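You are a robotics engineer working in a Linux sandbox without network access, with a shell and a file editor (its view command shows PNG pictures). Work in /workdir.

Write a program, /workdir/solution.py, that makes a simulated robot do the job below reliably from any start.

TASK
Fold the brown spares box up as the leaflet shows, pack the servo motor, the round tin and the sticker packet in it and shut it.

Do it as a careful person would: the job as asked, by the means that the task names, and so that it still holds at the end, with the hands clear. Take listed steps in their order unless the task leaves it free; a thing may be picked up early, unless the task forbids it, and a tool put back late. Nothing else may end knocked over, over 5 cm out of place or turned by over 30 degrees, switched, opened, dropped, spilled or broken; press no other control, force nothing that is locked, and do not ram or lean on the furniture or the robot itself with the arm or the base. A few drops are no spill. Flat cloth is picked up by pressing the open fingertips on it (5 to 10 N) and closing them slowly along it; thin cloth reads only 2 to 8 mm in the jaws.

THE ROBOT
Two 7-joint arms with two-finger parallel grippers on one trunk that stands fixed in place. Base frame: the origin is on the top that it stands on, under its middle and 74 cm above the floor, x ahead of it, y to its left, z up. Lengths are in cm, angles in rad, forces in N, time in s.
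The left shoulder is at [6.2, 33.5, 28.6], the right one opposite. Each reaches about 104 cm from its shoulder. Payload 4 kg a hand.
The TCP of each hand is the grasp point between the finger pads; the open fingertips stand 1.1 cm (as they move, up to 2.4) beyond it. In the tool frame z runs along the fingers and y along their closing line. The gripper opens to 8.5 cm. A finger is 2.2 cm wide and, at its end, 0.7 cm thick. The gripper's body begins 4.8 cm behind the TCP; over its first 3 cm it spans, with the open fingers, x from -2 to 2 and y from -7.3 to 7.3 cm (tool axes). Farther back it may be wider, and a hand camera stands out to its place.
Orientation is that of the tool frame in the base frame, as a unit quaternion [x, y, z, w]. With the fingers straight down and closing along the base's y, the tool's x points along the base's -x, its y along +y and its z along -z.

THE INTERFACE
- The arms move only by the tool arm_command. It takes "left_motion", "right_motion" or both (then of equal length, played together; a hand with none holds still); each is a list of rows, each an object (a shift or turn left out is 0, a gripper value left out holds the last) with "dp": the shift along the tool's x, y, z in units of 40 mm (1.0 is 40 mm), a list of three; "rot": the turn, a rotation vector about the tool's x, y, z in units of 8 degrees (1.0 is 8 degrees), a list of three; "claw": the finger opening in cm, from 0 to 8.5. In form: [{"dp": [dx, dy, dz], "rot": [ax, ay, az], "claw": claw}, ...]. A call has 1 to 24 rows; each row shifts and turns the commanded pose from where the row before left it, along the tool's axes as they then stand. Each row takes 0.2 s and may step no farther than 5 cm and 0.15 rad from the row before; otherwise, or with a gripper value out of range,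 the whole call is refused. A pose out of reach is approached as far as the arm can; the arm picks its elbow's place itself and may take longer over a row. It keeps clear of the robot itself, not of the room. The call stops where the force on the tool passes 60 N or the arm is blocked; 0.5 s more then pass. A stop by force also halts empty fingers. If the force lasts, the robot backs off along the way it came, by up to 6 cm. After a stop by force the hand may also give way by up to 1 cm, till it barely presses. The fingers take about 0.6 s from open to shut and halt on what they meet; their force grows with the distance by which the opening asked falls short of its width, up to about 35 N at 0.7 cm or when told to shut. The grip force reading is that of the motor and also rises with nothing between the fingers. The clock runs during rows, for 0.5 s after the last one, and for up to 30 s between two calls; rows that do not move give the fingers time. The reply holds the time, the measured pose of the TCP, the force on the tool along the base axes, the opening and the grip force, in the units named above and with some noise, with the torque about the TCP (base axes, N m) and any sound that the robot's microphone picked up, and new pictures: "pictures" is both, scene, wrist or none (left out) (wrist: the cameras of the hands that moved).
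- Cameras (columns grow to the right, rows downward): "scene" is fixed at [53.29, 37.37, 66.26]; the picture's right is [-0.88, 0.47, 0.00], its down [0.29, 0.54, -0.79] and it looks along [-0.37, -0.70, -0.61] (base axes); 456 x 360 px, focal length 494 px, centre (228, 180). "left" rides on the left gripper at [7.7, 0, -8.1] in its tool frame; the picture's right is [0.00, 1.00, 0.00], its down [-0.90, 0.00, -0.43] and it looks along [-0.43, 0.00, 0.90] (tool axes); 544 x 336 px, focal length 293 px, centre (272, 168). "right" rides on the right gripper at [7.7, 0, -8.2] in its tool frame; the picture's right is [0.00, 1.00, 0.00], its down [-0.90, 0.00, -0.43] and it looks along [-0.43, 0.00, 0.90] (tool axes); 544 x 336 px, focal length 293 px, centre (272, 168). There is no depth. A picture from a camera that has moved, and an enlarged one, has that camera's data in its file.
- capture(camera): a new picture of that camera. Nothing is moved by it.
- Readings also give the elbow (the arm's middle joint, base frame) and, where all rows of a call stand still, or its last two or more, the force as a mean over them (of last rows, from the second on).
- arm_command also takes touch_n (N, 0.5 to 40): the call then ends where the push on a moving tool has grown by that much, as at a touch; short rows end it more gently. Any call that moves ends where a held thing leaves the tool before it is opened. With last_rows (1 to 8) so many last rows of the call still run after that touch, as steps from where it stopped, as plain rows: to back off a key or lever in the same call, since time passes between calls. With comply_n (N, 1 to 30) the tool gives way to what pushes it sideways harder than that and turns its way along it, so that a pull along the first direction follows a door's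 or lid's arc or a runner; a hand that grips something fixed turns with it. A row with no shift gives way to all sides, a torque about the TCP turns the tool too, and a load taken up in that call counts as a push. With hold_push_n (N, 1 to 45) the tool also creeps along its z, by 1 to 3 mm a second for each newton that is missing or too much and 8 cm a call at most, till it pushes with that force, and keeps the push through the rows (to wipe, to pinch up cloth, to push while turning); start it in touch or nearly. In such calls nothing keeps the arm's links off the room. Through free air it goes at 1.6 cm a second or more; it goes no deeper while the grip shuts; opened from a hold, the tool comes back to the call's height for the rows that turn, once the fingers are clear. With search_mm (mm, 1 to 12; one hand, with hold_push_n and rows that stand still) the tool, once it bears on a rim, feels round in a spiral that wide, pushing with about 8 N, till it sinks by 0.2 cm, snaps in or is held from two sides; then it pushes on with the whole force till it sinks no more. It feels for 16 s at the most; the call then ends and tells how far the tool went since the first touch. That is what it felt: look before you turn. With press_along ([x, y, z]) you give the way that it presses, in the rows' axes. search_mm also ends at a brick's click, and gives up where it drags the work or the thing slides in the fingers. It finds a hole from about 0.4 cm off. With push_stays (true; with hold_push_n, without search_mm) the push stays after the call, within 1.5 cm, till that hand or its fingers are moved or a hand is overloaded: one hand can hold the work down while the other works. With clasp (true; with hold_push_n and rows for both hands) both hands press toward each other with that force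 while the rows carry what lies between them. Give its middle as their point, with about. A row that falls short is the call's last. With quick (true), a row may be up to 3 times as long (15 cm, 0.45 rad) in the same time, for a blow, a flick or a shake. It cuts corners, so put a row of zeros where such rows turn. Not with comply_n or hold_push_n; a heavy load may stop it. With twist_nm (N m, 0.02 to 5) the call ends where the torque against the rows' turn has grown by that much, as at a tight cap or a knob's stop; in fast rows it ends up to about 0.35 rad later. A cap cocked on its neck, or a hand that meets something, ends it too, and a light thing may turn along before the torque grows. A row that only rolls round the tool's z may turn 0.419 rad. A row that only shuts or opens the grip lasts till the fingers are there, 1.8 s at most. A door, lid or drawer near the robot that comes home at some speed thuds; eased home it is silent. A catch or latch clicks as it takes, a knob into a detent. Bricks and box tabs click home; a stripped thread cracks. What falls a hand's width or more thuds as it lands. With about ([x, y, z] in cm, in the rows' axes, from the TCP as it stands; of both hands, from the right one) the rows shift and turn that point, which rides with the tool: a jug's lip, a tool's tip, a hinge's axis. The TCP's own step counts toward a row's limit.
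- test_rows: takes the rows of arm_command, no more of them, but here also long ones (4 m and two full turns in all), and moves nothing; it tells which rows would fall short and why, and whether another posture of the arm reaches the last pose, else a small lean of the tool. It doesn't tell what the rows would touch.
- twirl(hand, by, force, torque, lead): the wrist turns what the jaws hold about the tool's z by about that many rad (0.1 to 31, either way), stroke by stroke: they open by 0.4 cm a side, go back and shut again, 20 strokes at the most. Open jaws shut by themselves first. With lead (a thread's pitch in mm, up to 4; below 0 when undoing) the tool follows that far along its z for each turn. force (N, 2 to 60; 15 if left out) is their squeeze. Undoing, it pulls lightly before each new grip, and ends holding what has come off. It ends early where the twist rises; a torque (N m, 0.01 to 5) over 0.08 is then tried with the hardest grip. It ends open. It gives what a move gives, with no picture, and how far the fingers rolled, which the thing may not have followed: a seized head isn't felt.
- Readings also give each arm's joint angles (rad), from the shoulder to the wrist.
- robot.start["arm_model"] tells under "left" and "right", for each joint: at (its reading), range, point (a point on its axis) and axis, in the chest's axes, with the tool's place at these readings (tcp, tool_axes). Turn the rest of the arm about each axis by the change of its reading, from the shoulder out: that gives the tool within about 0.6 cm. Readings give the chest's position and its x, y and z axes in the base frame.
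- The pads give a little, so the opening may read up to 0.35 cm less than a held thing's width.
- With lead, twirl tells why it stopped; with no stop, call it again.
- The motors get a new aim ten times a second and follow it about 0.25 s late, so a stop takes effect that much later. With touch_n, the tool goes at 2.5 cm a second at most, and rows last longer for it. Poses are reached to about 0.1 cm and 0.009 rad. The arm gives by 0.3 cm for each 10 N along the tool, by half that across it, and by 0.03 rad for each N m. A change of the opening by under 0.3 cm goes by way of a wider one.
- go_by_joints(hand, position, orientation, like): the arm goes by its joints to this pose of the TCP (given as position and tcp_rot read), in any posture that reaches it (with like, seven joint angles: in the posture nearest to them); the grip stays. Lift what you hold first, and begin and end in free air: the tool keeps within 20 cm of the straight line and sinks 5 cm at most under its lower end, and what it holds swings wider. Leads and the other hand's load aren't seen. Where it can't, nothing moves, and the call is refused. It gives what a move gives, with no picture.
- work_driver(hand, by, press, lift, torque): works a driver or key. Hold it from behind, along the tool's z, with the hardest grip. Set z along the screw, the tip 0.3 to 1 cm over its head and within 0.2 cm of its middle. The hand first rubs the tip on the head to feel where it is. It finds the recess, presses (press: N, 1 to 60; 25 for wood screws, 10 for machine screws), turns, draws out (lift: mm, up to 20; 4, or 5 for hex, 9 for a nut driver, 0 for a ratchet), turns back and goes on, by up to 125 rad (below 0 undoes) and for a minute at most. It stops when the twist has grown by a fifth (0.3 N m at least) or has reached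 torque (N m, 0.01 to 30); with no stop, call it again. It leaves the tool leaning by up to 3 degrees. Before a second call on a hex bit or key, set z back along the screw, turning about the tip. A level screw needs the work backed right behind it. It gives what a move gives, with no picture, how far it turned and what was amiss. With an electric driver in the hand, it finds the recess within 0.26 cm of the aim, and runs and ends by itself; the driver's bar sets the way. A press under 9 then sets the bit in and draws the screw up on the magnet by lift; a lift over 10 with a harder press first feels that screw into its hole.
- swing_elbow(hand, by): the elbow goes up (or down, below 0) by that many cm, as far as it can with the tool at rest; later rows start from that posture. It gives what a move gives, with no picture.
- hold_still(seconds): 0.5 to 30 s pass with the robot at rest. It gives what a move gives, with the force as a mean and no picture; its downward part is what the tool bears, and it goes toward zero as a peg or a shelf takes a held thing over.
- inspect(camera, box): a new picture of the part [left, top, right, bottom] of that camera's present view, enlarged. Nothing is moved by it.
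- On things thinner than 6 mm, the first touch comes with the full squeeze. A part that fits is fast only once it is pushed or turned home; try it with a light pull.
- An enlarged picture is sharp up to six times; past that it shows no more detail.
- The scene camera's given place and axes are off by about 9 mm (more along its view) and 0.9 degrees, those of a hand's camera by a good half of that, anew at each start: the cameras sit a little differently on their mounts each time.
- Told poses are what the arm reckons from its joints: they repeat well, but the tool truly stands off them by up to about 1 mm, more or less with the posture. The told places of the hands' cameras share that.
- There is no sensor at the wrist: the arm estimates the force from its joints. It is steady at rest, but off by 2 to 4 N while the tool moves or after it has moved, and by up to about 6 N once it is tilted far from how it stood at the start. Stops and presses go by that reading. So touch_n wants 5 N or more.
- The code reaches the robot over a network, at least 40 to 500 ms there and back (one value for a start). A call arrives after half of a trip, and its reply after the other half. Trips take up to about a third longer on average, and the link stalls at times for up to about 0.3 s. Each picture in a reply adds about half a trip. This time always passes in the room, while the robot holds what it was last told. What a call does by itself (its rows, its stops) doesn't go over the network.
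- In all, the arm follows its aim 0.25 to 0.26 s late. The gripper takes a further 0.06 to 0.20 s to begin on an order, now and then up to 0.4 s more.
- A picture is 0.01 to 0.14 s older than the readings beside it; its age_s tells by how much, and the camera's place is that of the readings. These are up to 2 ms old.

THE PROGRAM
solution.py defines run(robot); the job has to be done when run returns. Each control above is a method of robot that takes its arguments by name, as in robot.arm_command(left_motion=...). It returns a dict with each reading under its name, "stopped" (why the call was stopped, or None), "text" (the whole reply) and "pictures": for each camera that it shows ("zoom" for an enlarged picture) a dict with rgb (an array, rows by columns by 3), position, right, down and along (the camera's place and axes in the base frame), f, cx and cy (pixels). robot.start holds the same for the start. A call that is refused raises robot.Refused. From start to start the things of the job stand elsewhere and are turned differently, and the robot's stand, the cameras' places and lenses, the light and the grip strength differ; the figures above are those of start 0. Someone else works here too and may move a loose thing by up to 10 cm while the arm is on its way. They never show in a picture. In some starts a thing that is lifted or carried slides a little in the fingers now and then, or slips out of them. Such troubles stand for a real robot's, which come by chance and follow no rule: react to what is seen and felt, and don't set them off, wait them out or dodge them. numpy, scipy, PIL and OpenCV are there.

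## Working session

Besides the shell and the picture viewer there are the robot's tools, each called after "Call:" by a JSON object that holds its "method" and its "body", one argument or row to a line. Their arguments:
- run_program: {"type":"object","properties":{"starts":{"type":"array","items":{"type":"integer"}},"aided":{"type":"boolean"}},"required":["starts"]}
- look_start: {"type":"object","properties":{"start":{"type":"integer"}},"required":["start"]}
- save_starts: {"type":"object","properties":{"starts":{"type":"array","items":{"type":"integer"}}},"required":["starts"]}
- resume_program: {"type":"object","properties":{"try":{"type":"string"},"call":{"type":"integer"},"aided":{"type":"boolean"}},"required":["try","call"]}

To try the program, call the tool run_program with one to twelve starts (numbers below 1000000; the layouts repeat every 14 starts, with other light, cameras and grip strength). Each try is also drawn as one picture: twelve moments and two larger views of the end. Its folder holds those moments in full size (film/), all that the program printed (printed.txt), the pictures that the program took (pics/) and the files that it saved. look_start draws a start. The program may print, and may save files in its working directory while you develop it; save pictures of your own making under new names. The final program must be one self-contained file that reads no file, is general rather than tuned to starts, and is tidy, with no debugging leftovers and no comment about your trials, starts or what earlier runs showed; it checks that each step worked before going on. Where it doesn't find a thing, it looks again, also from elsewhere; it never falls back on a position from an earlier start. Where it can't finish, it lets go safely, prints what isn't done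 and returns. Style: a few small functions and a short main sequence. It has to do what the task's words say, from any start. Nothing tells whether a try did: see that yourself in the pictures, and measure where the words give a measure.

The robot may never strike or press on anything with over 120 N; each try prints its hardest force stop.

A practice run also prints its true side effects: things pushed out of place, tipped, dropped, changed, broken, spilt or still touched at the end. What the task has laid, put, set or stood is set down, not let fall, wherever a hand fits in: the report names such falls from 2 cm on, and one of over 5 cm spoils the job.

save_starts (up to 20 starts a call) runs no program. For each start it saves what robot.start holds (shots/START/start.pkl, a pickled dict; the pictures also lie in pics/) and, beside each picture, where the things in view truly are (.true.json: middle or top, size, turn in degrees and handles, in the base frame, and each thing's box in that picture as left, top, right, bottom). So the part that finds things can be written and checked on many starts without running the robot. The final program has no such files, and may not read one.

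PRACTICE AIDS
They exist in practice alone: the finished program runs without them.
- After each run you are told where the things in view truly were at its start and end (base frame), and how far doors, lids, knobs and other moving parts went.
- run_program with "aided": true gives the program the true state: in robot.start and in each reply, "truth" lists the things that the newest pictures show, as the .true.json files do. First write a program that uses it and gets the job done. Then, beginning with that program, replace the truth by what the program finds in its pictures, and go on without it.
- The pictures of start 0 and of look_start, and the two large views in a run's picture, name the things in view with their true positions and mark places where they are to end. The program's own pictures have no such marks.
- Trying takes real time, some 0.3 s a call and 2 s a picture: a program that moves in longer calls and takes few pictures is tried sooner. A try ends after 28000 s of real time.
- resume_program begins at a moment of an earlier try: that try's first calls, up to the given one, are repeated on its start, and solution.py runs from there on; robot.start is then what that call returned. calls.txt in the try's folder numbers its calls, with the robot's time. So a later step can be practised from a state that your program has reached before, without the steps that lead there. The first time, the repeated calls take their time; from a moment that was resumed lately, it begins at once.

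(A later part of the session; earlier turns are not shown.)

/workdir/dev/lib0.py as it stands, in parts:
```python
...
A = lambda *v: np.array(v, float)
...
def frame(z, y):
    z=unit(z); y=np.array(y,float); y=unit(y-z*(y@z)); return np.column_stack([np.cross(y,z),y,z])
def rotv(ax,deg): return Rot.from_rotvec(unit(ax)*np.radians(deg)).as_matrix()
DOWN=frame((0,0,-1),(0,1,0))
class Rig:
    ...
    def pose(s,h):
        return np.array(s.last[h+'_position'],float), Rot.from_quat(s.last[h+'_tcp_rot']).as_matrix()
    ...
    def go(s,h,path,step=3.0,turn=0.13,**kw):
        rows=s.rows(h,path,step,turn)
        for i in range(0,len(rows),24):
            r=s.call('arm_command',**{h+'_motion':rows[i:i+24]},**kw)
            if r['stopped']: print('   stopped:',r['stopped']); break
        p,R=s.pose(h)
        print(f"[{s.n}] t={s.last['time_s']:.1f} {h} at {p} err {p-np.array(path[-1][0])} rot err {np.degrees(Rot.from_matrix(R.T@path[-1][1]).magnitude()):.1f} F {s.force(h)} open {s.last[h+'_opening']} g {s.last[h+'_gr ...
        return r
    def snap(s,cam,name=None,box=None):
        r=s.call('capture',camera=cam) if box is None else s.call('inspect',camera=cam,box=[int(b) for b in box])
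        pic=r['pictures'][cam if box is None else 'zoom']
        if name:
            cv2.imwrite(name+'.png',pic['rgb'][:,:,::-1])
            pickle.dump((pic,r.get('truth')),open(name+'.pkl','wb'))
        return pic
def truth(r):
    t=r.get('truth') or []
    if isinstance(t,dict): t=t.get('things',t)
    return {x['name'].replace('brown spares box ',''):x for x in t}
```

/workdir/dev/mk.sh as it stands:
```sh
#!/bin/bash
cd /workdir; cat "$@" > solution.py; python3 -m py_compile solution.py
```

Call:
{"method": "run_program", "body": {
  "starts": [9],
  "aided": true
}}

```text
start 9: the program ran to its end; ended at 6 s after 10 calls; force stops 0; side effects: none; picture: runs/002_start9/film.png
truly, at the start (base frame, cm): brown spares box middle [25.9, -15.9, 0.1], turned 106.0 degrees; servo motor middle [33.8, -39.2, 1.0], turned 120.0 degrees; brown spares box inside top [25.8, -15.9, 0.2], turned 106.0 degrees; round tin middle [24.7, -37.4, 1.0], turned 89.0 degrees; brown spares box right front ear middle [32.7, -2.7, 0.1], turned to -0.0 degrees (shut 90.0, open 0.0); brown spares box wall top middle [38.4, -12.2, 0.1], turned to -0.0 degrees (shut 90.0, open 0.0); brown spares box inner wall middle [41.1, -11.5, 0.1], turned to -0.0 degrees (shut 90.0, open 0.0); brown spares box front wall middle [35.6, -13.0, 0.1], turned to -0.0 degrees (shut 90.0, open 0.0); brown spares box right side middle [22.9, -5.5, 0.1], turned to -0.0 degrees (shut 90.0, open 0.0); brown spares box left front ear middle [38.6, -23.3, 0.1], turned to -0.0 degrees (shut 90.0, open 0.0); brown spares box left side middle [28.9, -26.2, 0.1], turned to -0.0 degrees (shut 90.0, open 0.0); brown spares box right back ear middle [13.3, -8.4, 0.1], turned to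 0.0 degrees (shut 90.0, open 0.0); brown spares box back wall middle [16.2, -18.7, 0.1], turned to -0.0 degrees (shut 90.0, open 0.0); brown spares box left back ear middle [19.2, -29.0, 0.1], turned to 0.0 degrees (shut 90.0, open 0.0); brown spares box right lid wing middle [3.7, -12.1, 0.1], turned to 0.0 degrees (shut 90.0, open 0.0); brown spares box lid middle [6.8, -21.4, 0.1], turned to 0.0 degrees (shut 90.0, open 0.0)
truly, at the end (base frame, cm): brown spares box middle [25.9, -15.9, 0.1], turned 106.0 degrees; servo motor middle [33.8, -39.2, 1.0], turned 120.0 degrees; brown spares box inside top [25.8, -15.9, 0.2], turned 106.0 degrees; round tin middle [24.7, -37.4, 1.0], turned 89.0 degrees; sticker packet middle [15.6, -37.3, 0.9], turned 70.0 degrees; brown spares box back wall middle [16.2, -18.7, 0.1], turned to -0.0 degrees (shut 90.0, open 0.0); brown spares box right side middle [22.9, -5.5, 0.1], turned to -0.0 degrees (shut 90.0, open 0.0); brown spares box right back ear middle [13.3, -8.4, 0.1], turned to 0.0 degrees (shut 90.0, open 0.0); brown spares box front wall middle [35.6, -13.0, 0.1], turned to -0.0 degrees (shut 90.0, open 0.0); brown spares box left side middle [28.9, -26.2, 0.1], turned to -0.0 degrees (shut 90.0, open 0.0); brown spares box left back ear middle [19.2, -29.0, 0.1], turned to 0.0 degrees (shut 90.0, open 0.0); brown spares box right front ear middle [32.7, -2.7, 0.1], turned to -0.0 degrees (shut 90.0, open 0.0); brown spares box wall top middle [38.4, -12.2, 0.1], turned to -0.0 degrees (shut 90.0, open 0.0); brown spares box lid middle [6.8, -21.4, 0.1], turned to 0.0 degrees (shut 90.0, open 0.0); brown spares box right lid wing middle [3.7, -12.1, 0.1], turned to 0.0 degrees (shut 90.0, open 0.0); brown spares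 box left front ear middle [38.6, -23.3, 0.1], turned to -0.0 degrees (shut 90.0, open 0.0)
truly, parts that move: brown spares box right front ear turns from 90 (shut) to 0 (open) degrees: -0 at the start, -0 to -0 on the way, -0 at the end; brown spares box wall top turns from 90 (shut) to 0 (open) degrees: -0 at the start, -0 to -0 on the way, -0 at the end; brown spares box inner wall turns from 90 (shut) to 0 (open) degrees: -0 at the start, -0 to -0 on the way, -0 at the end; brown spares box front wall turns from 90 (shut) to 0 (open) degrees: -0 at the start, -0 to -0 on the way, -0 at the end; brown spares box right side turns from 90 (shut) to 0 (open) degrees: -0 at the start, -0 to -0 on the way, -0 at the end; brown spares box left front ear turns from 90 (shut) to 0 (open) degrees: -0 at the start, -0 to -0 on the way, -0 at the end; brown spares box left side turns from 90 (shut) to 0 (open) degrees: -0 at the start, -0 to -0 on the way, -0 at the end; brown spares box right back ear turns from 90 (shut) to 0 (open) degrees: 0 at the start, 0 to 0 on the way, 0 at the end
p_z': [0.0, 2.0]}, {'name': 'sticker packet', 'centre': [15.6, -37.3, 0.9], 'size': [5.5, 3.6, 1.8], 'yaw': 70.0, 'tilt': 0, 'foot_top_z': [0.0, 1.8]}, {'name': 'brown spares box back wall', 'centre': [16.2, -18.7, 0.1], 'moves': 'turns', 'axis': [-0.28, 0.96, 0.0], 'pivot': [18.7, -17.9, 0.1], 'now': -0.0, 'shut_open': [90.0, 0.0]}, {'name': 'brown spares box right side', 'centre': [22.9, -5.5, 0.1], 'moves': 'turns', 'axis': [0.96, 0.28, 0.0], 'pivot': [23.6, -8.1, 0.1], 'now': -0.0, 'shut_open': [90.0, 0.0]}, {'name': 'brown spares box right back ear', 'centre': [13.3, -8.4, 0.1], 'handles': [[11.3, -9.4, 0.1]], 'moves': 'turns', 'axis': [-0.28, 0.96, 0.0], 'pivot': [16.0, -7.5, 0.1],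 'now': 0.0, 'shut_open': [90.0, 0.0]}, {'name': 'brown spares box front wall', 'centre': [35.6, -13.0, 0.1], 'moves': 'turns', 'axis': [0.28, -0.96, 0.0], 'pivot': [33.1, -13.8, 0.1], 'now': -0.0, 'shut_open': [90.0, 0.0]}, {'name': 'brown spares box left side', 'centre': [28.9, -26.2, 0.1], 'moves': 'turns', 'axis': [-0.96, -0.28, 0.0], 'pivot': [28.2, -23.6, 0.1], 'now': -0.0, 'shut_open': [90.0, 0.0]}, {'name': 'brown spares box right front ear', 'centre': [32.7, -2.7, 0.1], 'handles': [[35.0, -2.5, 0.1]], 'moves': 'turns', 'axis': [0.28, -0.96, 0.0], 'pivot': [29.8, -3.5, 0.1], 'now': -0.0, 'shut_open': [90.0, 0.0]}, {'name': 'brown spares box left back ear', 'centre': [19.2, -29.0, 0.1], 'handles': [[16.9, -28.5, 0.1]], 'moves': 'turns', 'axis': [-0.28, 0.96, 0.0], 'pivot': [22.0, -28.3, 0.1], 'now': 0.0, 'shut_open': [90.0, 0.0]}, {'name': 'brown spares box wall top', 'centre': [38.4, -12.2, 0.1], 'moves': 'turns', 'axis': [0.28, -0.96, 0.0], 'pivot': [38.2, -12.3, 0.1], 'now': -0.0, 'shut_open': [90.0, 0.0]}, {'name': 'brown spares box lid', 'centre': [6.8, -21.4, 0.1], 'moves': 'turns', 'axis': [-0.28, 0.96, 0.0], 'pivot': [13.6, -19.4, 0.1], 'now': 0.0, 'shut_open': [90.0, 0.0]}, {'name': 'brown spares box left front ear', 'centre': [38.6, -23.3, 0.1], 'handles': [[40.5, -21.7, 0.1]], 'moves': 'turns', 'axis': [0.28, -0.96, 0.0], 'pivot': [35.8, -24.2, 0.1], 'now': -0.0, 'shut_open': [90.0, 0.0]}, {'name': 'brown spares box inner wall', 'centre': [41.1, -11.5, 0.1], 'handles': [[42.9, -10.9, 0.1]], 'moves': 'turns', 'axis': [0.28, -0.96, 0.0], 'pivot': [38.6, -12.2, 0.1], 'now': -0.0, 'shut_open': [90.0, 0.0]}]
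2.00 times; it has an f, cx and cy of its own
[7] t=5.2 left at [ 22.08 -13.99  32.09] err [0.08 0.01 0.09] rot err 0.5 F [-0.6 -1.8  1.2] open 8.52 g 0.0
```

```bash
cd /workdir/runs/002_start9; ls -R . | head -60; cat calls.txt; cut -c1-400 printed.txt
```

```text
.:
calls.txt
film
film.png
leaf1.pkl
leaf1.png
leaf2.pkl
leaf2.png
pics
printed.txt
sc2.pkl
sc2.png
solution.py
top1.pkl
top1.png
top1_z0.pkl
top1_z0.png
top1_z1.pkl
top1_z1.png
top1_z2.pkl
top1_z2.png
z_scene1.pkl
z_scene1.png

./film:
00_0s.png
01_0s.png
02_5s.png
03_5s.png
04_5s.png
05_5s.png
06_6s.png
07_6s.png
08_6s.png
09_6s.png
10_6s.png
11_6s.png

./pics:
000_left.json
000_left.png
000_right.json
000_right.png
000_scene.json
000_scene.png
001_zoom.json
001_zoom.png
003_left.json
003_left.png
004_zoom.json
004_zoom.png
005_zoom.json
005_zoom.png
006_zoom.json
006_zoom.png
009_left.json
009_left.png
010_zoom.json
010_zoom.png
011_scene.json
1 0.1 s inspect
2 2.3 s arm_command
3 2.5 s capture
4 3.1 s inspect
5 3.5 s inspect
6 3.9 s inspect
7 5.2 s arm_command
8 5.4 s capture
9 5.8 s inspect
10 6.2 s capture
['Refused', 'start']
<class 'list'>
[2] t=2.3 left at [ 22.84 -13.89  32.08] err [-0.06  0.01 -0.02] rot err 0.4 F [-0.6 -0.6 -0.2] open 8.52 g 0.0
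time_s: 2.3
left_position: [22.84, -13.89, 32.08]
left_tcp_rot: [-0.001, 0.976, 0.001, -0.218]
left_ft_force: [-0.6, -0.6, -0.2]
left_ft_torque: [0.07, 0.04, 0.06]
left_opening: 8.52
left_grasp_force: 0.0
left_joint angles: [0.993, 0.62, -0.014, 1.038, -0.363, 1.721, 2.122]
left_elbow: [19.8, 12.79, 62.79]
right_position: [37.75, -57.91, 34.13]
right_tcp_rot: [0.0, 1.0, 0.0, 0.0]
right_ft_force: [-0.7, 0.7, -1.6]
right_ft_torque: [-0.04, -0.04, 0.0]
right_opening: 8.52
right_grasp_force: 0.1
right_joint angles: [-0.387, 0.223, 0.365, 1.504, -0.08, 1.429, -2.388]
right_elbow: [14.58, -37.09, 69.63]
left joints allow a turn about the tool's z of: [1.047, -5.585]
chest position: [-0.0, -0.01, 28.6]
chest axes: [[1.0, 0.0, 0.0], [0.0, 1.0, 0.0], [0.0, 0.0, 1.0]]
dict_keys(['stopped', 'text', 'time_s', 'left_position', 'left_tcp_rot', 'left_ft_force', 'left_ft_torque', 'left_opening', 'left_grasp_force', 'left_joint angles', 'left_elbow', 'right_position', 'right_tcp_rot', 'right_ft_force', 'right_ft_torque', 'right_opening', 'right_grasp_force', 'right_joint angles', 'right_elbow', "left joints allow a turn about the tool's z of", 'chest position', 'chest
[{'name': 'brown spares box', 'centre': [25.9, -15.9, 0.1], 'size': [16.2, 14.9, 0.2], 'yaw': 106.0, 'tilt': 0, 'foot_top_z': [0.0, 0.2]}, {'name': 'servo motor', 'centre': [33.8, -39.2, 1.0], 'size': [5.4, 4.2, 2.0], 'yaw': 120.0, 'tilt': 0, 'foot_top_z': [0.0, 2.0]}, {'name': 'brown spares box inside', 'top': [25.8, -15.9, 0.2], 'size': [13.6, 11.6], 'yaw': 106.0}, {'name': 'round tin', 'centre'
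2.00 times; it has an f, cx and cy of its own
[7] t=5.2 left at [ 22.08 -13.99  32.09] err [0.08 0.01 0.09] rot err 0.5 F [-0.6 -1.8  1.2] open 8.52 g 0.0
```

View /workdir/runs/002_start9/film.png

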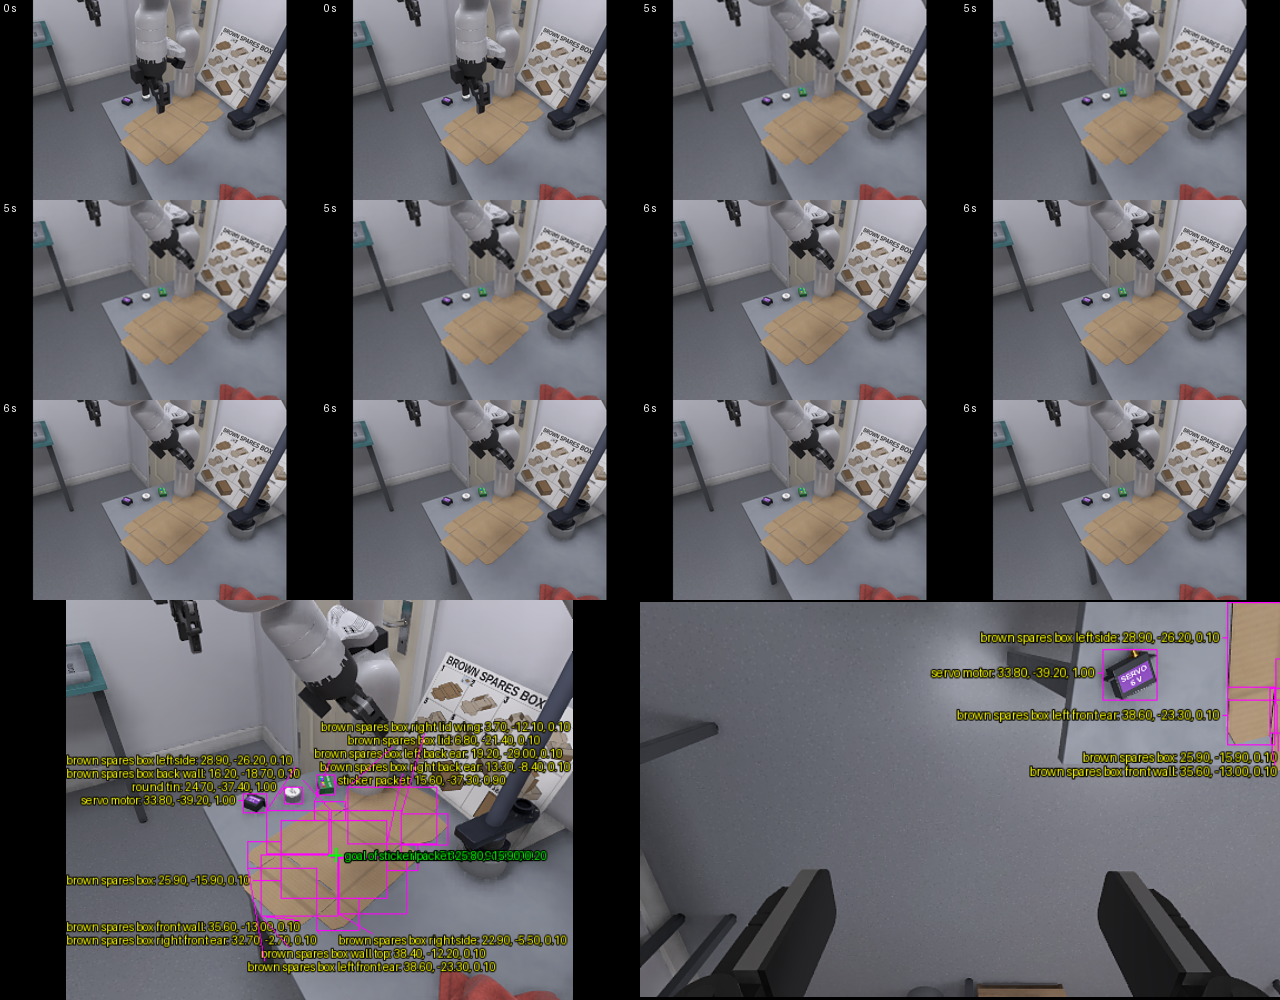

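```bash
cd /workdir/runs/002_start9; python3 -c "
import cv2,numpy as np
n=['top1','top1_z0','top1_z1','top1_z2','leaf1','leaf2']
ims=[cv2.imread(k+'.png') for k in n]
print([i.shape for i in ims])
ims=[cv2.resize(i,(816,504),interpolation=cv2.INTER_CUBIC) for i in ims]
cv2.imwrite('/workdir/pics/m.png',np.vstack([np.hstack(ims[r*2:r*2+2]) for r in range(3)]))
"
```

```text
[(336, 544, 3), (336, 544, 3), (336, 544, 3), (336, 544, 3), (336, 544, 3), (336, 544, 3)]
```

View /workdir/pics/m.png

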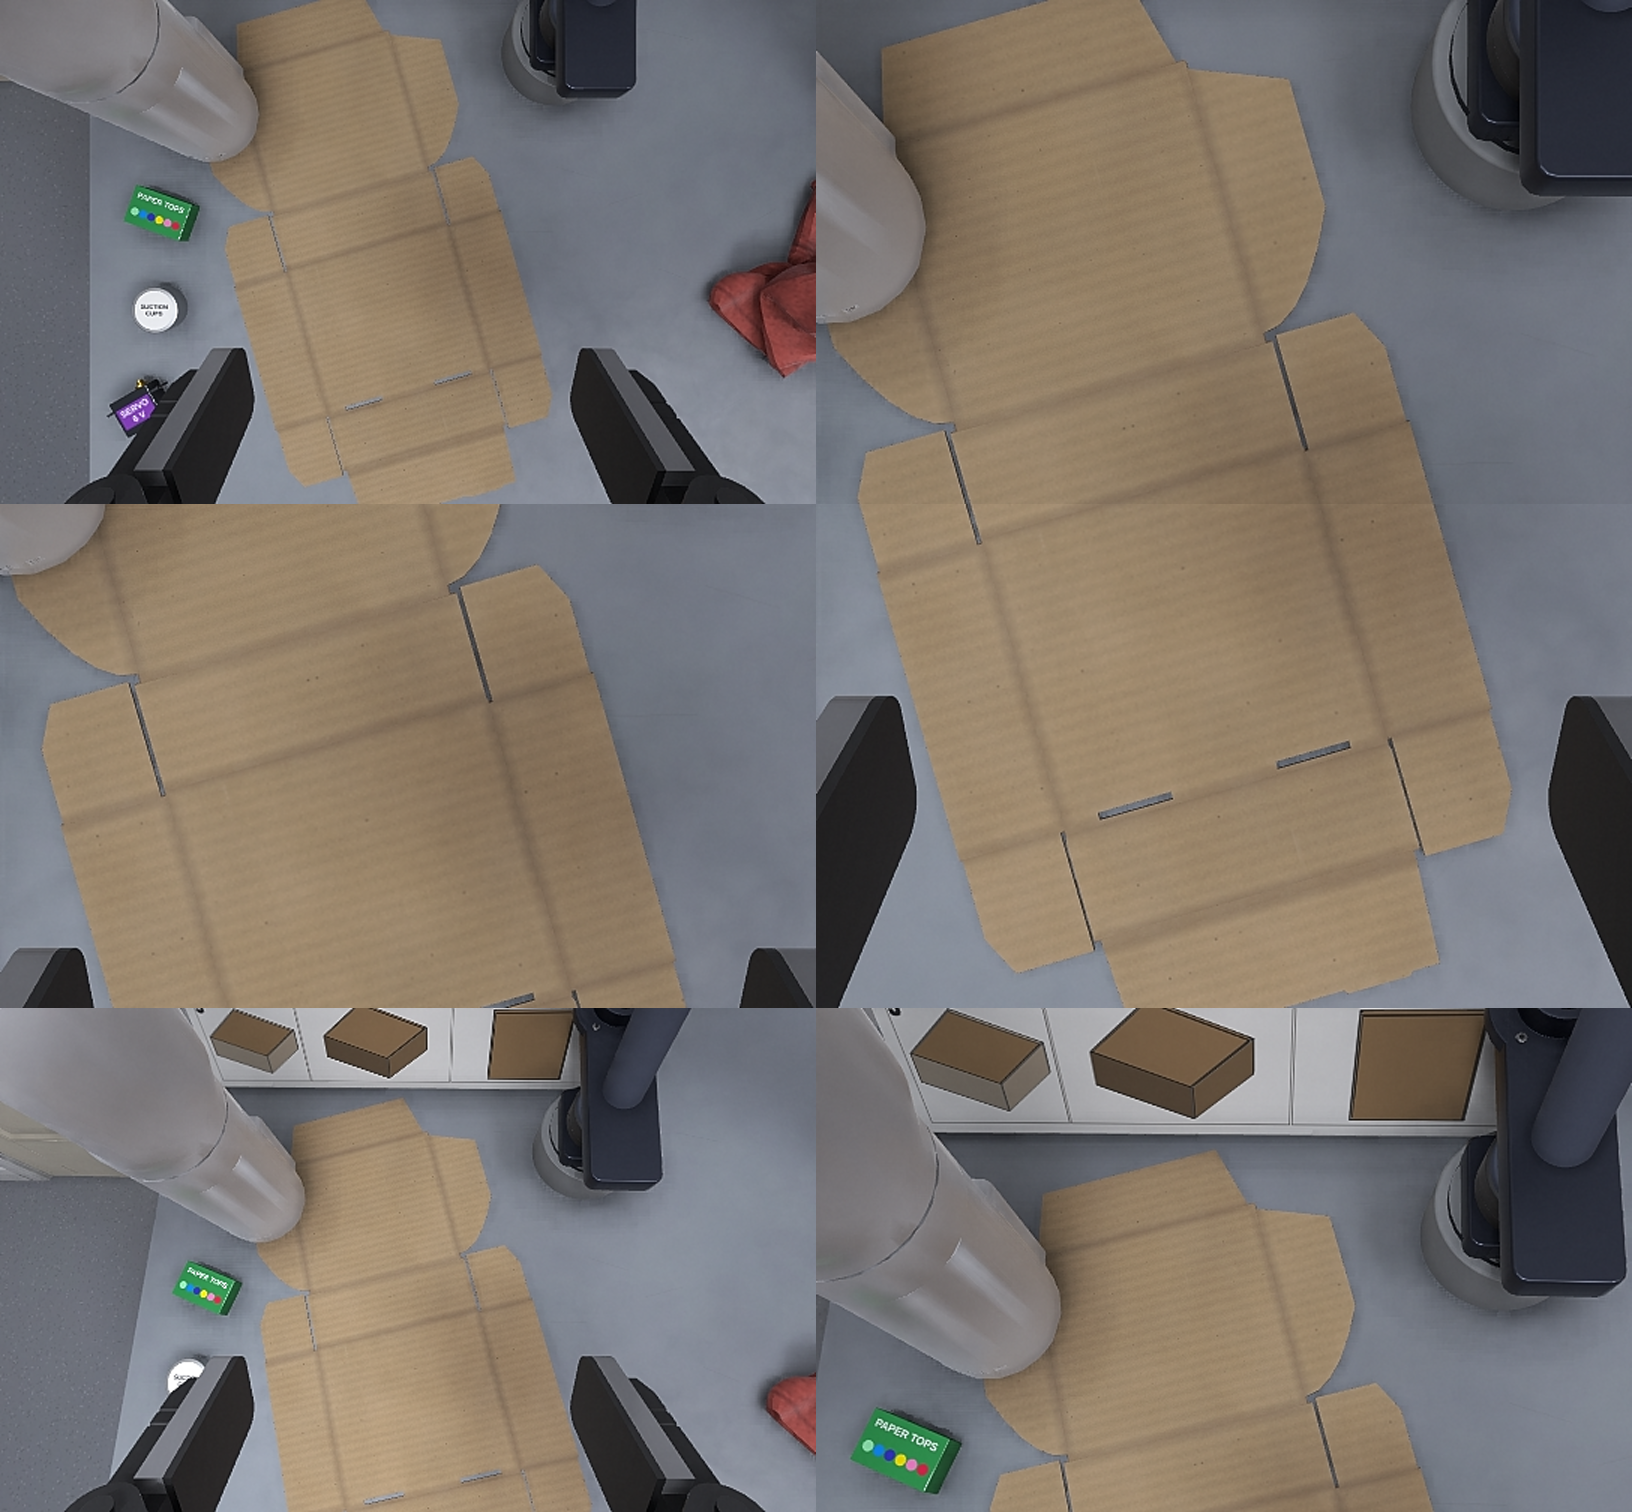

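```bash
cd /workdir && cat > dev/e2.py <<'EOF'
def run(robot):
    g=Rig(robot)
    T=truth(robot.start); c=np.array(T['brown spares box']['centre'])
    R=frame((-0.93,-0.15,-0.3),(0,1,0))
    g.go('left',[(A(24,-14,32),R)])
    g.snap('left','leaf1')
    R=frame((-0.9,-0.15,-0.2),(0,1,0))
    g.go('left',[(A(24,-14,22),R)])
    g.snap('left','leaf2')
    for i in range(3):
      for j in range(2):
        g.snap('left',f'lz{i}{j}',(130+i*90,0+j*84,130+i*90+136,84+j*84))
    g.go('left',[(c+A(0,0,10),DOWN,0)])
    g.go('left',[(c+A(0,0,3.5),DOWN,0)])
    r=g.go('left',[(c+A(0,0,0),DOWN,0)],step=0.3,touch_n=8)
    print(r['text'])
    p,R=g.pose('left')
    g.snap('left','t1')
    r=g.go('left',[(p+A(8,8,0),DOWN,0)],step=1,hold_push_n=8)
    print(r['text'])
    g.snap('left','t2');g.snap('scene','t3')
    print(truth(g.last)['brown spares box'])
    p,R=g.pose('left')
    g.go('left',[(p+A(0,0,10),DOWN,8.5),(p+A(-5,0,35),DOWN@rotv((0,1,0),25.5))])
    g.snap('left','top1')
    for i,b in enumerate([(136,0,408,168),(136,84,408,252),(136,168,408,336)]):
        g.snap('left',f'top1_z{i}',b)
EOF
dev/mk.sh dev/lib0.py dev/e2.py
```

```text
(no output)
```

Call:
{"method": "run_program", "body": {
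  "starts": [9],
  "aided": true
}}

```text
start 9: the program ran to its end; ended at 24 s after 22 calls; force stops 0; side effects: none; picture: runs/003_start9/film.png
truly, at the start (base frame, cm): brown spares box middle [25.9, -15.9, 0.1], turned 106.0 degrees; servo motor middle [33.8, -39.2, 1.0], turned 120.0 degrees; brown spares box inside top [25.8, -15.9, 0.2], turned 106.0 degrees; round tin middle [24.7, -37.4, 1.0], turned 89.0 degrees; brown spares box right front ear middle [32.7, -2.7, 0.1], turned to -0.0 degrees (shut 90.0, open 0.0); brown spares box wall top middle [38.4, -12.2, 0.1], turned to -0.0 degrees (shut 90.0, open 0.0); brown spares box inner wall middle [41.1, -11.5, 0.1], turned to -0.0 degrees (shut 90.0, open 0.0); brown spares box front wall middle [35.6, -13.0, 0.1], turned to -0.0 degrees (shut 90.0, open 0.0); brown spares box right side middle [22.9, -5.5, 0.1], turned to -0.0 degrees (shut 90.0, open 0.0); brown spares box left front ear middle [38.6, -23.3, 0.1], turned to -0.0 degrees (shut 90.0, open 0.0); brown spares box left side middle [28.9, -26.2, 0.1], turned to -0.0 degrees (shut 90.0, open 0.0); brown spares box right back ear middle [13.3, -8.4, 0.1], turned to 0.0 degrees (shut 90.0, open 0.0); brown spares box back wall middle [16.2, -18.7, 0.1], turned to -0.0 degrees (shut 90.0, open 0.0); brown spares box left back ear middle [19.2, -29.0, 0.1], turned to 0.0 degrees (shut 90.0, open 0.0); brown spares box right lid wing middle [3.7, -12.1, 0.1], turned to 0.0 degrees (shut 90.0, open 0.0); brown spares box lid middle [6.8, -21.4, 0.1], turned to 0.0 degrees (shut 90.0, open 0.0)
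truly, at the end (base frame, cm): brown spares box middle [31.4, -10.7, 0.1], turned 108.0 degrees; servo motor middle [33.8, -39.2, 1.0], turned 120.0 degrees; brown spares box inside top [31.3, -10.7, 0.2], turned 108.0 degrees; round tin middle [24.7, -37.4, 1.0], turned 89.0 degrees; sticker packet middle [15.6, -37.3, 0.9], turned 70.0 degrees; brown spares box right side middle [28.0, -0.5, 0.1], turned to 0.2 degrees (shut 90.0, open 0.0); brown spares box back wall middle [21.8, -13.9, 0.1], turned to 0.0 degrees (shut 90.0, open 0.0); brown spares box right back ear middle [18.4, -3.7, 0.1], turned to 0.3 degrees (shut 90.0, open 0.0); brown spares box front wall middle [41.0, -7.5, 0.1], turned to 0.0 degrees (shut 90.0, open 0.0); brown spares box right front ear middle [37.6, 2.7, 0.1], turned to 0.0 degrees (shut 90.0, open 0.0); brown spares box left side middle [34.8, -20.9, 0.1], turned to 0.1 degrees (shut 90.0, open 0.0); brown spares box wall top middle [43.7, -6.5, 0.1], turned to -0.0 degrees (shut 90.0, open 0.0); brown spares box left back ear middle [25.2, -24.0, 0.1], turned to 0.2 degrees (shut 90.0, open 0.0); brown spares box inner wall middle [46.4, -5.6, 0.1], turned to -0.0 degrees (shut 90.0, open 0.0); brown spares box left front ear middle [44.4, -17.6, 0.1], turned to 0.0 degrees (shut 90.0, open 0.0); brown spares box lid middle [12.5, -17.0, 0.1], turned to -0.0 degrees (shut 90.0, open 0.0)
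truly, parts that move: brown spares box right front ear turns from 90 (shut) to 0 (open) degrees: -0 at the start, -0 to -0 on the way, 0 at the end; brown spares box wall top turns from 90 (shut) to 0 (open) degrees: -0 at the start, -0 to -0 on the way, -0 at the end; brown spares box inner wall turns from 90 (shut) to 0 (open) degrees: -0 at the start, -0 to -0 on the way, -0 at the end; brown spares box front wall turns from 90 (shut) to 0 (open) degrees: -0 at the start, -0 to -0 on the way, 0 at the end; brown spares box right side turns from 90 (shut) to 0 (open) degrees: -0 at the start, -0 to 0.2 on the way, 0.2 at the end; brown spares box left front ear turns from 90 (shut) to 0 (open) degrees: -0 at the start, -0 to -0 on the way, 0 at the end; brown spares box left side turns from 90 (shut) to 0 (open) degrees: -0 at the start, -0 to 0.1 on the way, 0.1 at the end; brown spares box right back ear turns from 90 (shut) to 0 (open) degrees: 0 at the start, 0 to 0.3 on the way, 0.3 at the end
.01] rot err 0.3 F [-0.6  0.1  1.3] open 0.0 g 28.3
[12] t=12.4 left at [ 25.9  -15.86   3.58] err [ 0.    0.04 -0.02] rot err 0.6 F [-0.1 -1.1  0.6] open 0.0 g 28.0
   stopped: stopped in row 6 (left hand): the force on the tool changed by as much as was asked; the commanded pose now lies on the row's line, as far along as the tool got
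[13] t=14.5 left at [ 25.91 -15.93   2.56] err [ 0.01 -0.03  2.46] rot err 0.2 F [-0.8  0.6  2.1] open 0.0 g 25.1
time_s: 14.5
left_position: [25.91, -15.93, 2.56]
left_tcp_rot: [-0.001, 1.0, 0.0, -0.001]
left_ft_force: [-0.8, 0.6, 2.1]
left_ft_torque: [0.04, -0.02, 0.0]
left_opening: 0.0
left_grasp_force: 25.1
left_joint angles: [1.265, 0.845, 0.143, 1.553, -0.157, 0.756, 2.084]
left_elbow: [15.99, 3.1, 56.5]
right_position: [37.75, -57.91, 34.12]
right_tcp_rot: [0.0, 1.0, 0.0, 0.0]
right_ft_force: [-1.3, 0.1, -1.1]
right_ft_torque: [-0.02, -0.07, 0.03]
right_opening: 8.52
right_grasp_force: 0.0
right_joint angles: [-0.387, 0.223, 0.365, 1.504, -0.08, 1.429, -2.388]
right_elbow: [14.58, -37.09, 69.63]
left joints allow a turn about the tool's z of: [1.92, -5.76]
chest position: [-0.0, -0.01, 28.6]
chest axes: [[1.0, 0.0, 0.0], [0.0, 1.0, 0.0], [0.0, 0.0, 1.0]]
stopped in row 6 (left hand): the force on the tool changed by as much as was asked; the commanded pose now lies on the row's line, as far along as the tool got
[15] t=18.2 left at [33.93 -7.98  2.57] err [ 0.02 -0.05  0.01] rot err 0.3 F [-3.2 -1.7  7. ] open 0.0 g 25.5
time_s: 18.2
left_position: [33.93, -7.98, 2.57]
left_tcp_rot: [0.0, 1.0, -0.002, 0.001]
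left_ft_force: [-3.2, -1.7, 7.0]
left_ft_torque: [-0.05, -0.06, 0.06]
left_opening: 0.0
left_grasp_force: 25.5
left_joint angles: [1.03, 0.792, 0.096, 1.681, -0.11, 0.672, 2.265]
left_elbow: [21.89, 7.59, 58.11]
right_position: [37.75, -57.91, 34.13]
right_tcp_rot: [0.0, 1.0, 0.0, 0.0]
right_ft_force: [-0.1, -0.8, 0.3]
right_ft_torque: [0.15, 0.08, 0.1]
right_opening: 8.52
right_grasp_force: 0.0
right_joint angles: [-0.387, 0.223, 0.365, 1.504, -0.08, 1.429, -2.388]
right_elbow: [14.58, -37.09, 69.63]
left joints allow a turn about the tool's z of: [1.745, -6.109]
chest position: [-0.0, -0.01, 28.6]
chest axes: [[1.0, 0.0, 0.0001], [0.0, 1.0, 0.0], [-0.0001, 0.0, 1.0]]
{'name': 'brown spares box', 'centre': [31.4, -10.7, 0.1], 'size': [16.2, 14.9, 0.2], 'yaw': 108.0, 'tilt': 0, 'foot_top_z': [0.0, 0.2]}
[18] t=22.4 left at [28.82 -7.97 37.23] err [-0.11  0.01 -0.34] rot err 0.2 F [-1.1 -0.4  0.8] open 8.52 g 0.1
```

```bash
cd /workdir; cat > dev/mont.py <<'EOF'
import sys,cv2,numpy as np
# usage: mont.py cols width files...
cols=int(sys.argv[1]); w=int(sys.argv[2]); fs=sys.argv[3:]
ims=[]
for f in fs:
    i=cv2.imread(f)
    if i is None: print('missing',f); continue
    i=cv2.resize(i,(w,int(i.shape[0]*w/i.shape[1])),interpolation=cv2.INTER_CUBIC if w>i.shape[1] else cv2.INTER_AREA)
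    cv2.putText(i,f.split('/')[-1][:-4],(4,14),0,0.5,(0,255,255),1,cv2.LINE_AA); ims.append(i)
rows=[]
for r in range(0,len(ims),cols):
    row=ims[r:r+cols]; h=max(i.shape[0] for i in row)
    row=[np.pad(i,((0,h-i.shape[0]),(0,0),(0,0))) for i in row]+[np.zeros((h,w,3),np.uint8)]*(cols-len(row))
    rows.append(np.hstack(row))
cv2.imwrite('/workdir/pics/m.png',np.vstack(rows))
EOF
cd runs/003_start9; python3 /workdir/dev/mont.py 3 544 leaf1.png leaf2.png t1.png lz00.png lz10.png lz20.png lz01.png lz11.png lz21.png t2.png t3.png top1.png
```

```text
(no output)
```

View /workdir/pics/m.png

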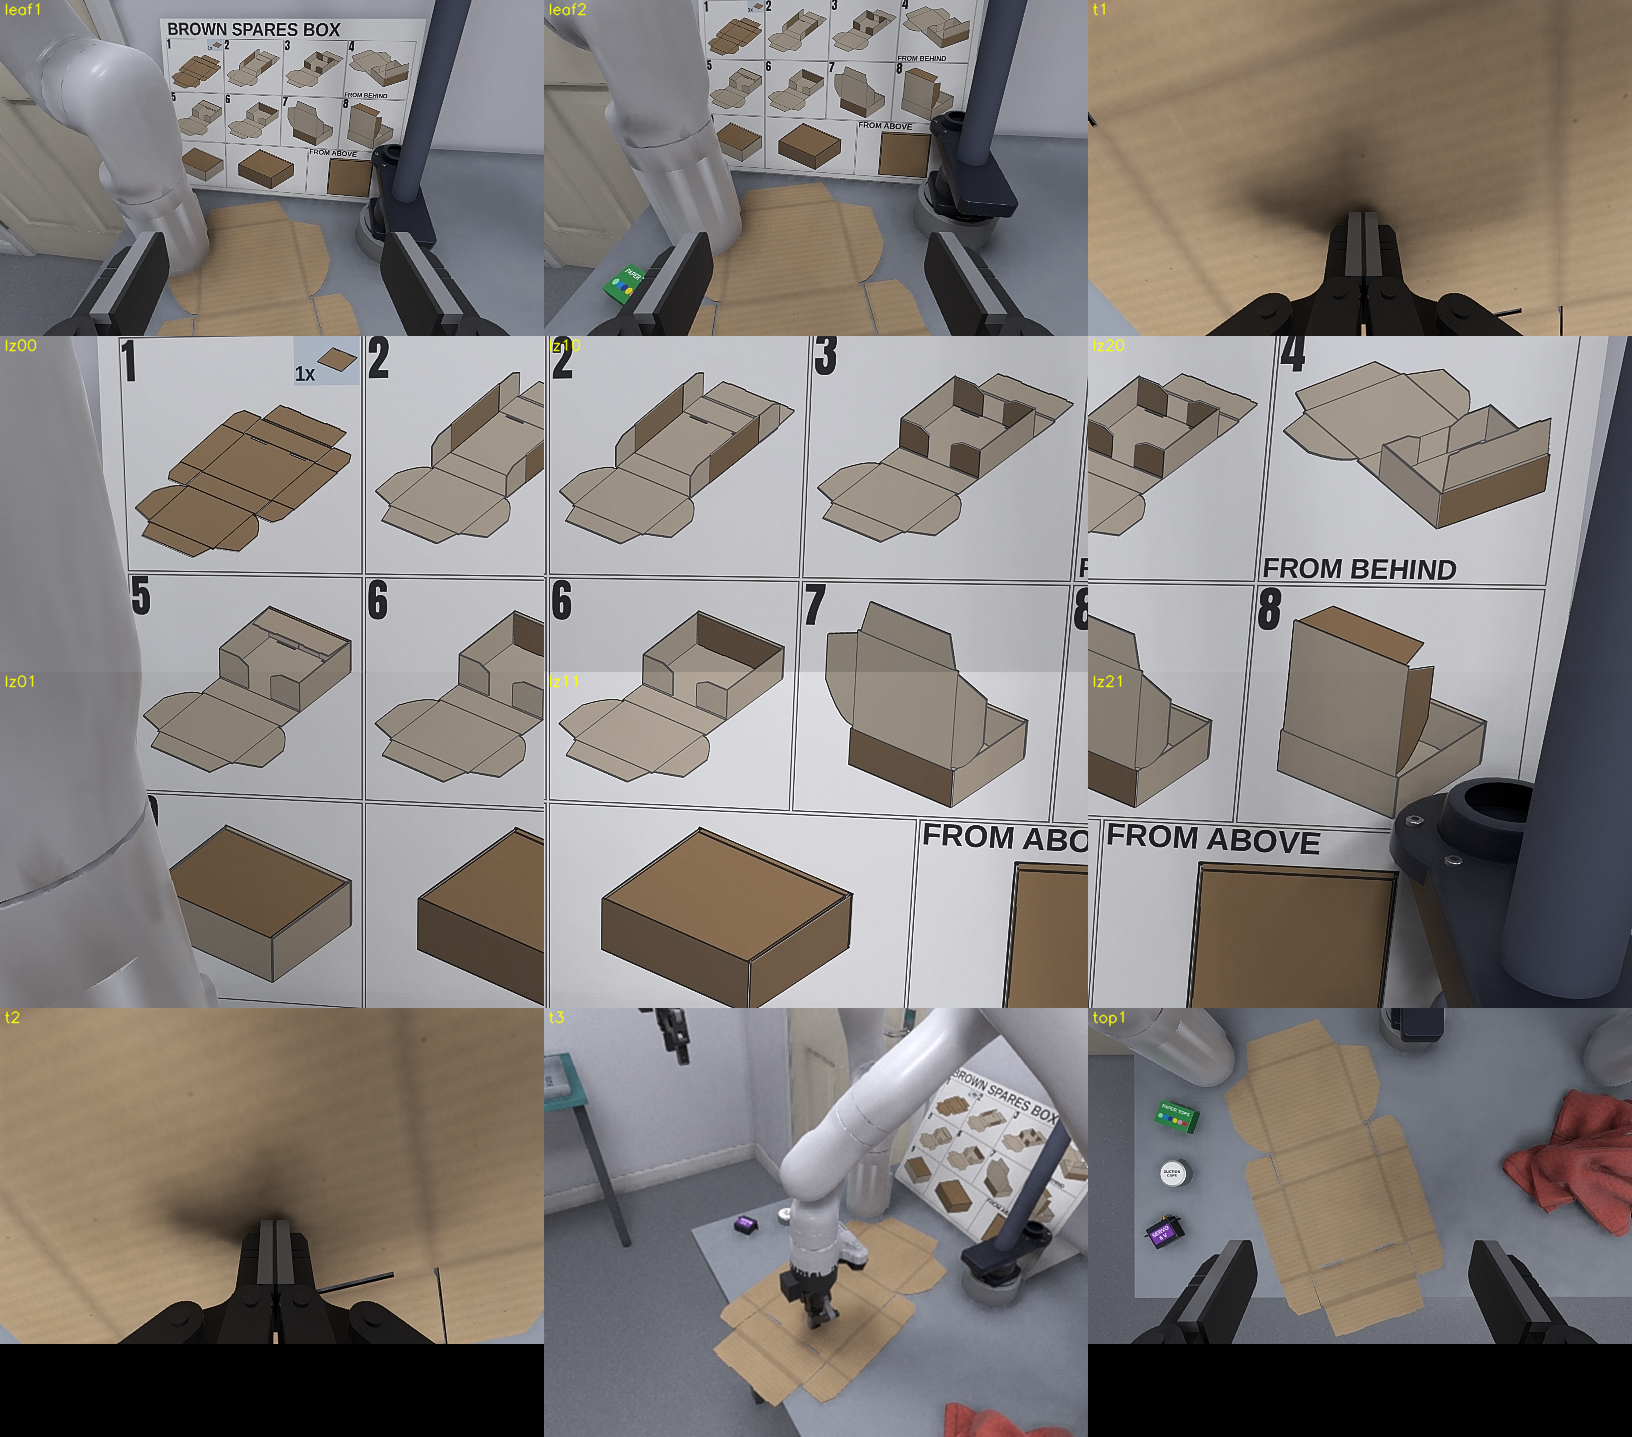

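```bash
cd /workdir; cat > dev/ortho.py <<'EOF'
import pickle,cv2,numpy as np,sys
def proj(pic,P):
    d=P-pic['position']; z=d@pic['along']
    return np.stack([pic['cx']+pic['f']*(d@pic['right'])/z, pic['cy']+pic['f']*(d@pic['down'])/z],-1)
def ortho(pic,c,yaw,ur,vr,s,z=0.2):
    a=np.radians(yaw-90); U=np.array([np.cos(a),np.sin(a),0]);V=np.array([-np.sin(a),np.cos(a),0])
    us=np.arange(ur[0],ur[1],1/s); vs=np.arange(vr[1],vr[0],-1/s)
    P=np.array([c[0],c[1],z])+us[None,:,None]*U+vs[:,None,None]*V
    m=(proj(pic,P)-0.5).astype(np.float32)
    return cv2.remap(pic['rgb'],m[...,0],m[...,1],cv2.INTER_CUBIC)
if __name__=='__main__':
    s=30;ur=(-34,22);vr=(-15,15)
    out=None
    for n in ['top1','top1_z0','top1_z2','top1_z1']:
        pic,t=pickle.load(open(f'runs/003_start9/{n}.pkl','rb'))
        o=ortho(pic,(31.4,-10.7),108,ur,vr,s)
        if out is None: out=o
        else:
            m=cv2.erode((o.sum(2)>0).astype(np.uint8),np.ones((15,15)))>0; out[m]=o[m]
    out=np.ascontiguousarray(out[:,:,::-1])
    for u in range(ur[0],ur[1],2):
        x=int((u-ur[0])*s); cv2.line(out,(x,0),(x,12),(0,255,255),1); cv2.putText(out,str(u),(x-8,26),0,0.4,(0,255,255))
    for v in range(-14,15,2):
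        y=int((vr[1]-v)*s); cv2.line(out,(0,y),(12,y),(0,255,255),1); cv2.putText(out,str(v),(14,y+4),0,0.4,(0,255,255))
    cv2.imwrite('pics/m.png',out)
EOF
python3 dev/ortho.py; python3 - <<'EOF'
import json,glob,numpy as np,pickle
acc={}
for s in range(14):
    seen={}
    for c in ['scene','left','right']:
        for t in json.load(open(f'/workdir/shots/{s}/pics/000_{c}.true.json'))['things']: seen[t['name']]=t
    b=seen['brown spares box']; c=np.array(b['centre'][:2]); a=np.radians(b['yaw']-90); M=np.array([[np.cos(a),np.sin(a)],[-np.sin(a),np.cos(a)]])
    for n,t in seen.items():
        if 'pivot' in t and 'box' in n: acc.setdefault(n,[]).append(np.r_[M@(t['pivot'][:2]-c),M@(t['centre'][:2]-c)])
for n,v in acc.items(): print(n,len(v),np.mean(v,0).round(2))
EOF
```

```text
brown spares box right front ear 14 [ 7.21 10.81 10.15 10.75]
brown spares box inner wall 14 [1.325e+01 0.000e+00 1.585e+01 1.000e-02]
brown spares box wall top 13 [1.276e+01 1.000e-02 1.300e+01 2.000e-02]
brown spares box left front ear 14 [  7.23 -10.8   10.16 -10.71]
brown spares box front wall 14 [ 7.46  0.   10.11  0.02]
brown spares box left side 14 [  0.02  -8.09   0.   -10.74]
brown spares box right side 13 [-1.000e-02  8.090e+00 -2.000e-02  1.077e+01]
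brown spares box left back ear 11 [ -7.21 -10.81 -10.04 -10.74]
brown spares box right back ear 9 [ -7.21  10.81 -10.06  10.71]
brown spares box back wall 11 [-7.460e+00  1.000e-02 -1.012e+01  1.000e-02]
brown spares box right lid wing 6 [-19.9    7.73 -20.26   9.8 ]
brown spares box lid 3 [-1.279e+01 -2.000e-02 -1.988e+01 -1.000e-02]
brown spares box left lid wing 1 [-19.91  -7.7  -20.3   -9.72]
```

View /workdir/pics/m.png

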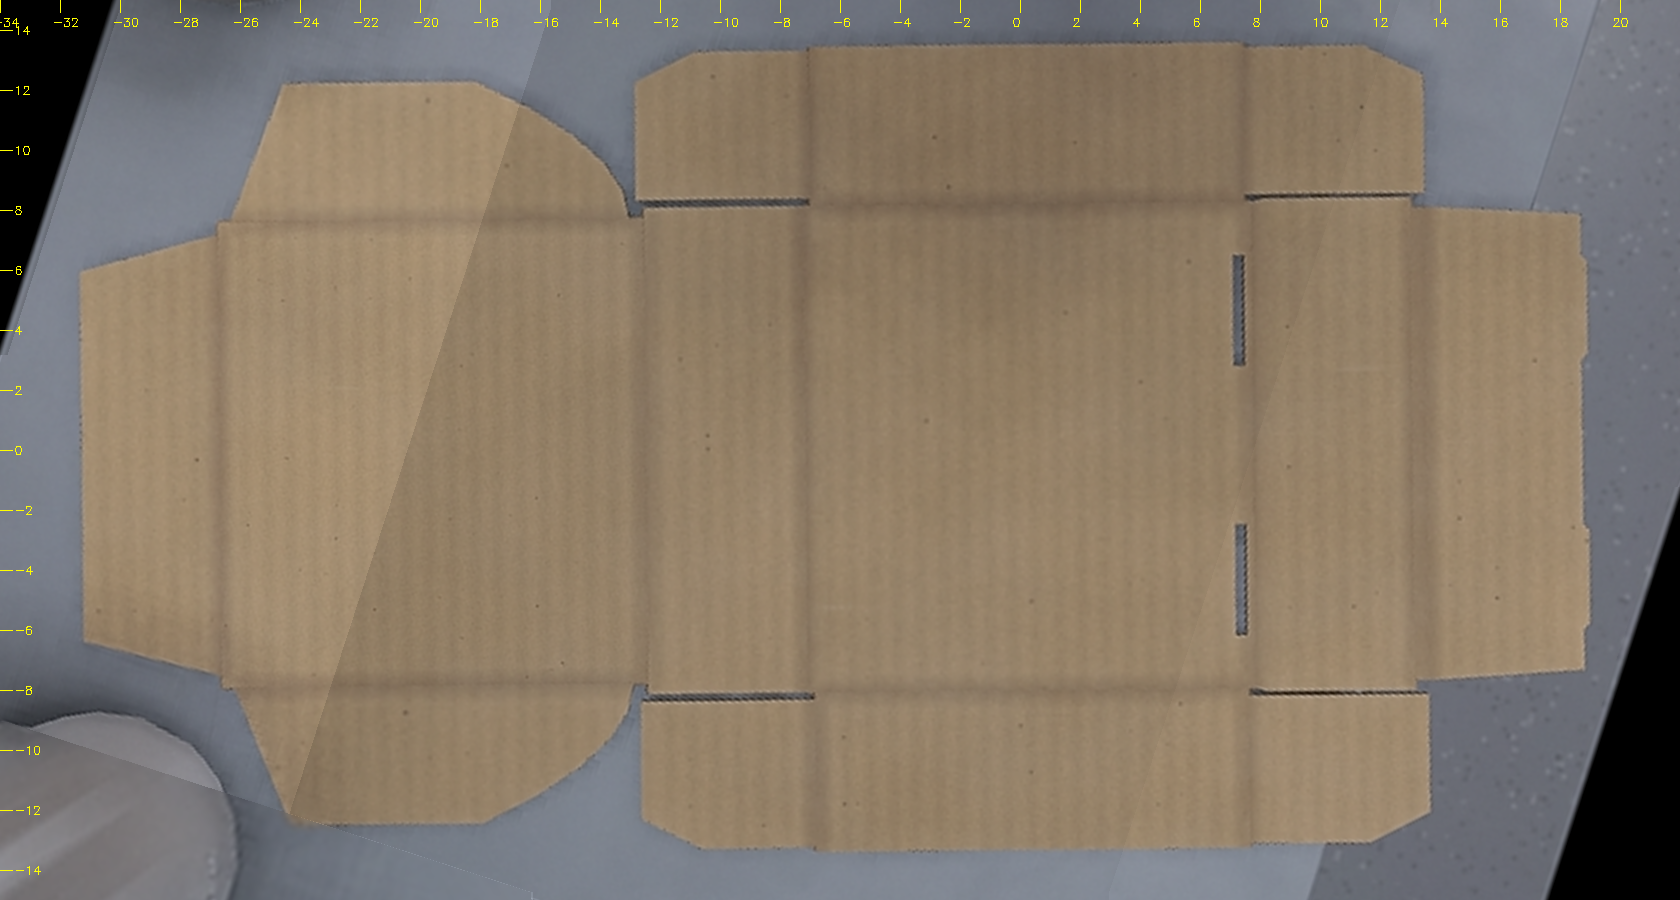

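```bash
cd /workdir; cat > /tmp/a.py <<'EOF'
import sys; sys.path.insert(0,'dev')
from ortho import *
ims=[]
for s in range(14):
    d=pickle.load(open(f'shots/{s}/start.pkl','rb'))
    pic=d['pictures']['scene']
    sc=3.2
    o=ortho(pic,(0,0),90,(-30,70),(-70,70),sc,0)[:,:,::-1].copy()
    for x in range(-20,70,10): cv2.line(o,(int((x+30)*sc),0),(int((x+30)*sc),o.shape[0]),(0,255,255) if x in(0,40) else (90,90,0),1)
    for y in range(-60,70,10): cv2.line(o,(0,int((70-y)*sc)),(o.shape[1],int((70-y)*sc)),(0,255,255) if y in (0,-50) else (90,90,0),1)
    cv2.putText(o,str(s),(5,20),0,0.7,(0,0,255),2)
    ims.append(o)
ims.append(ims[0]*0)
cv2.imwrite('pics/m.png',np.vstack([np.hstack(ims[r*5:r*5+5]) for r in range(3)]))
EOF
python3 /tmp/a.py
```

```text
(no output)
```

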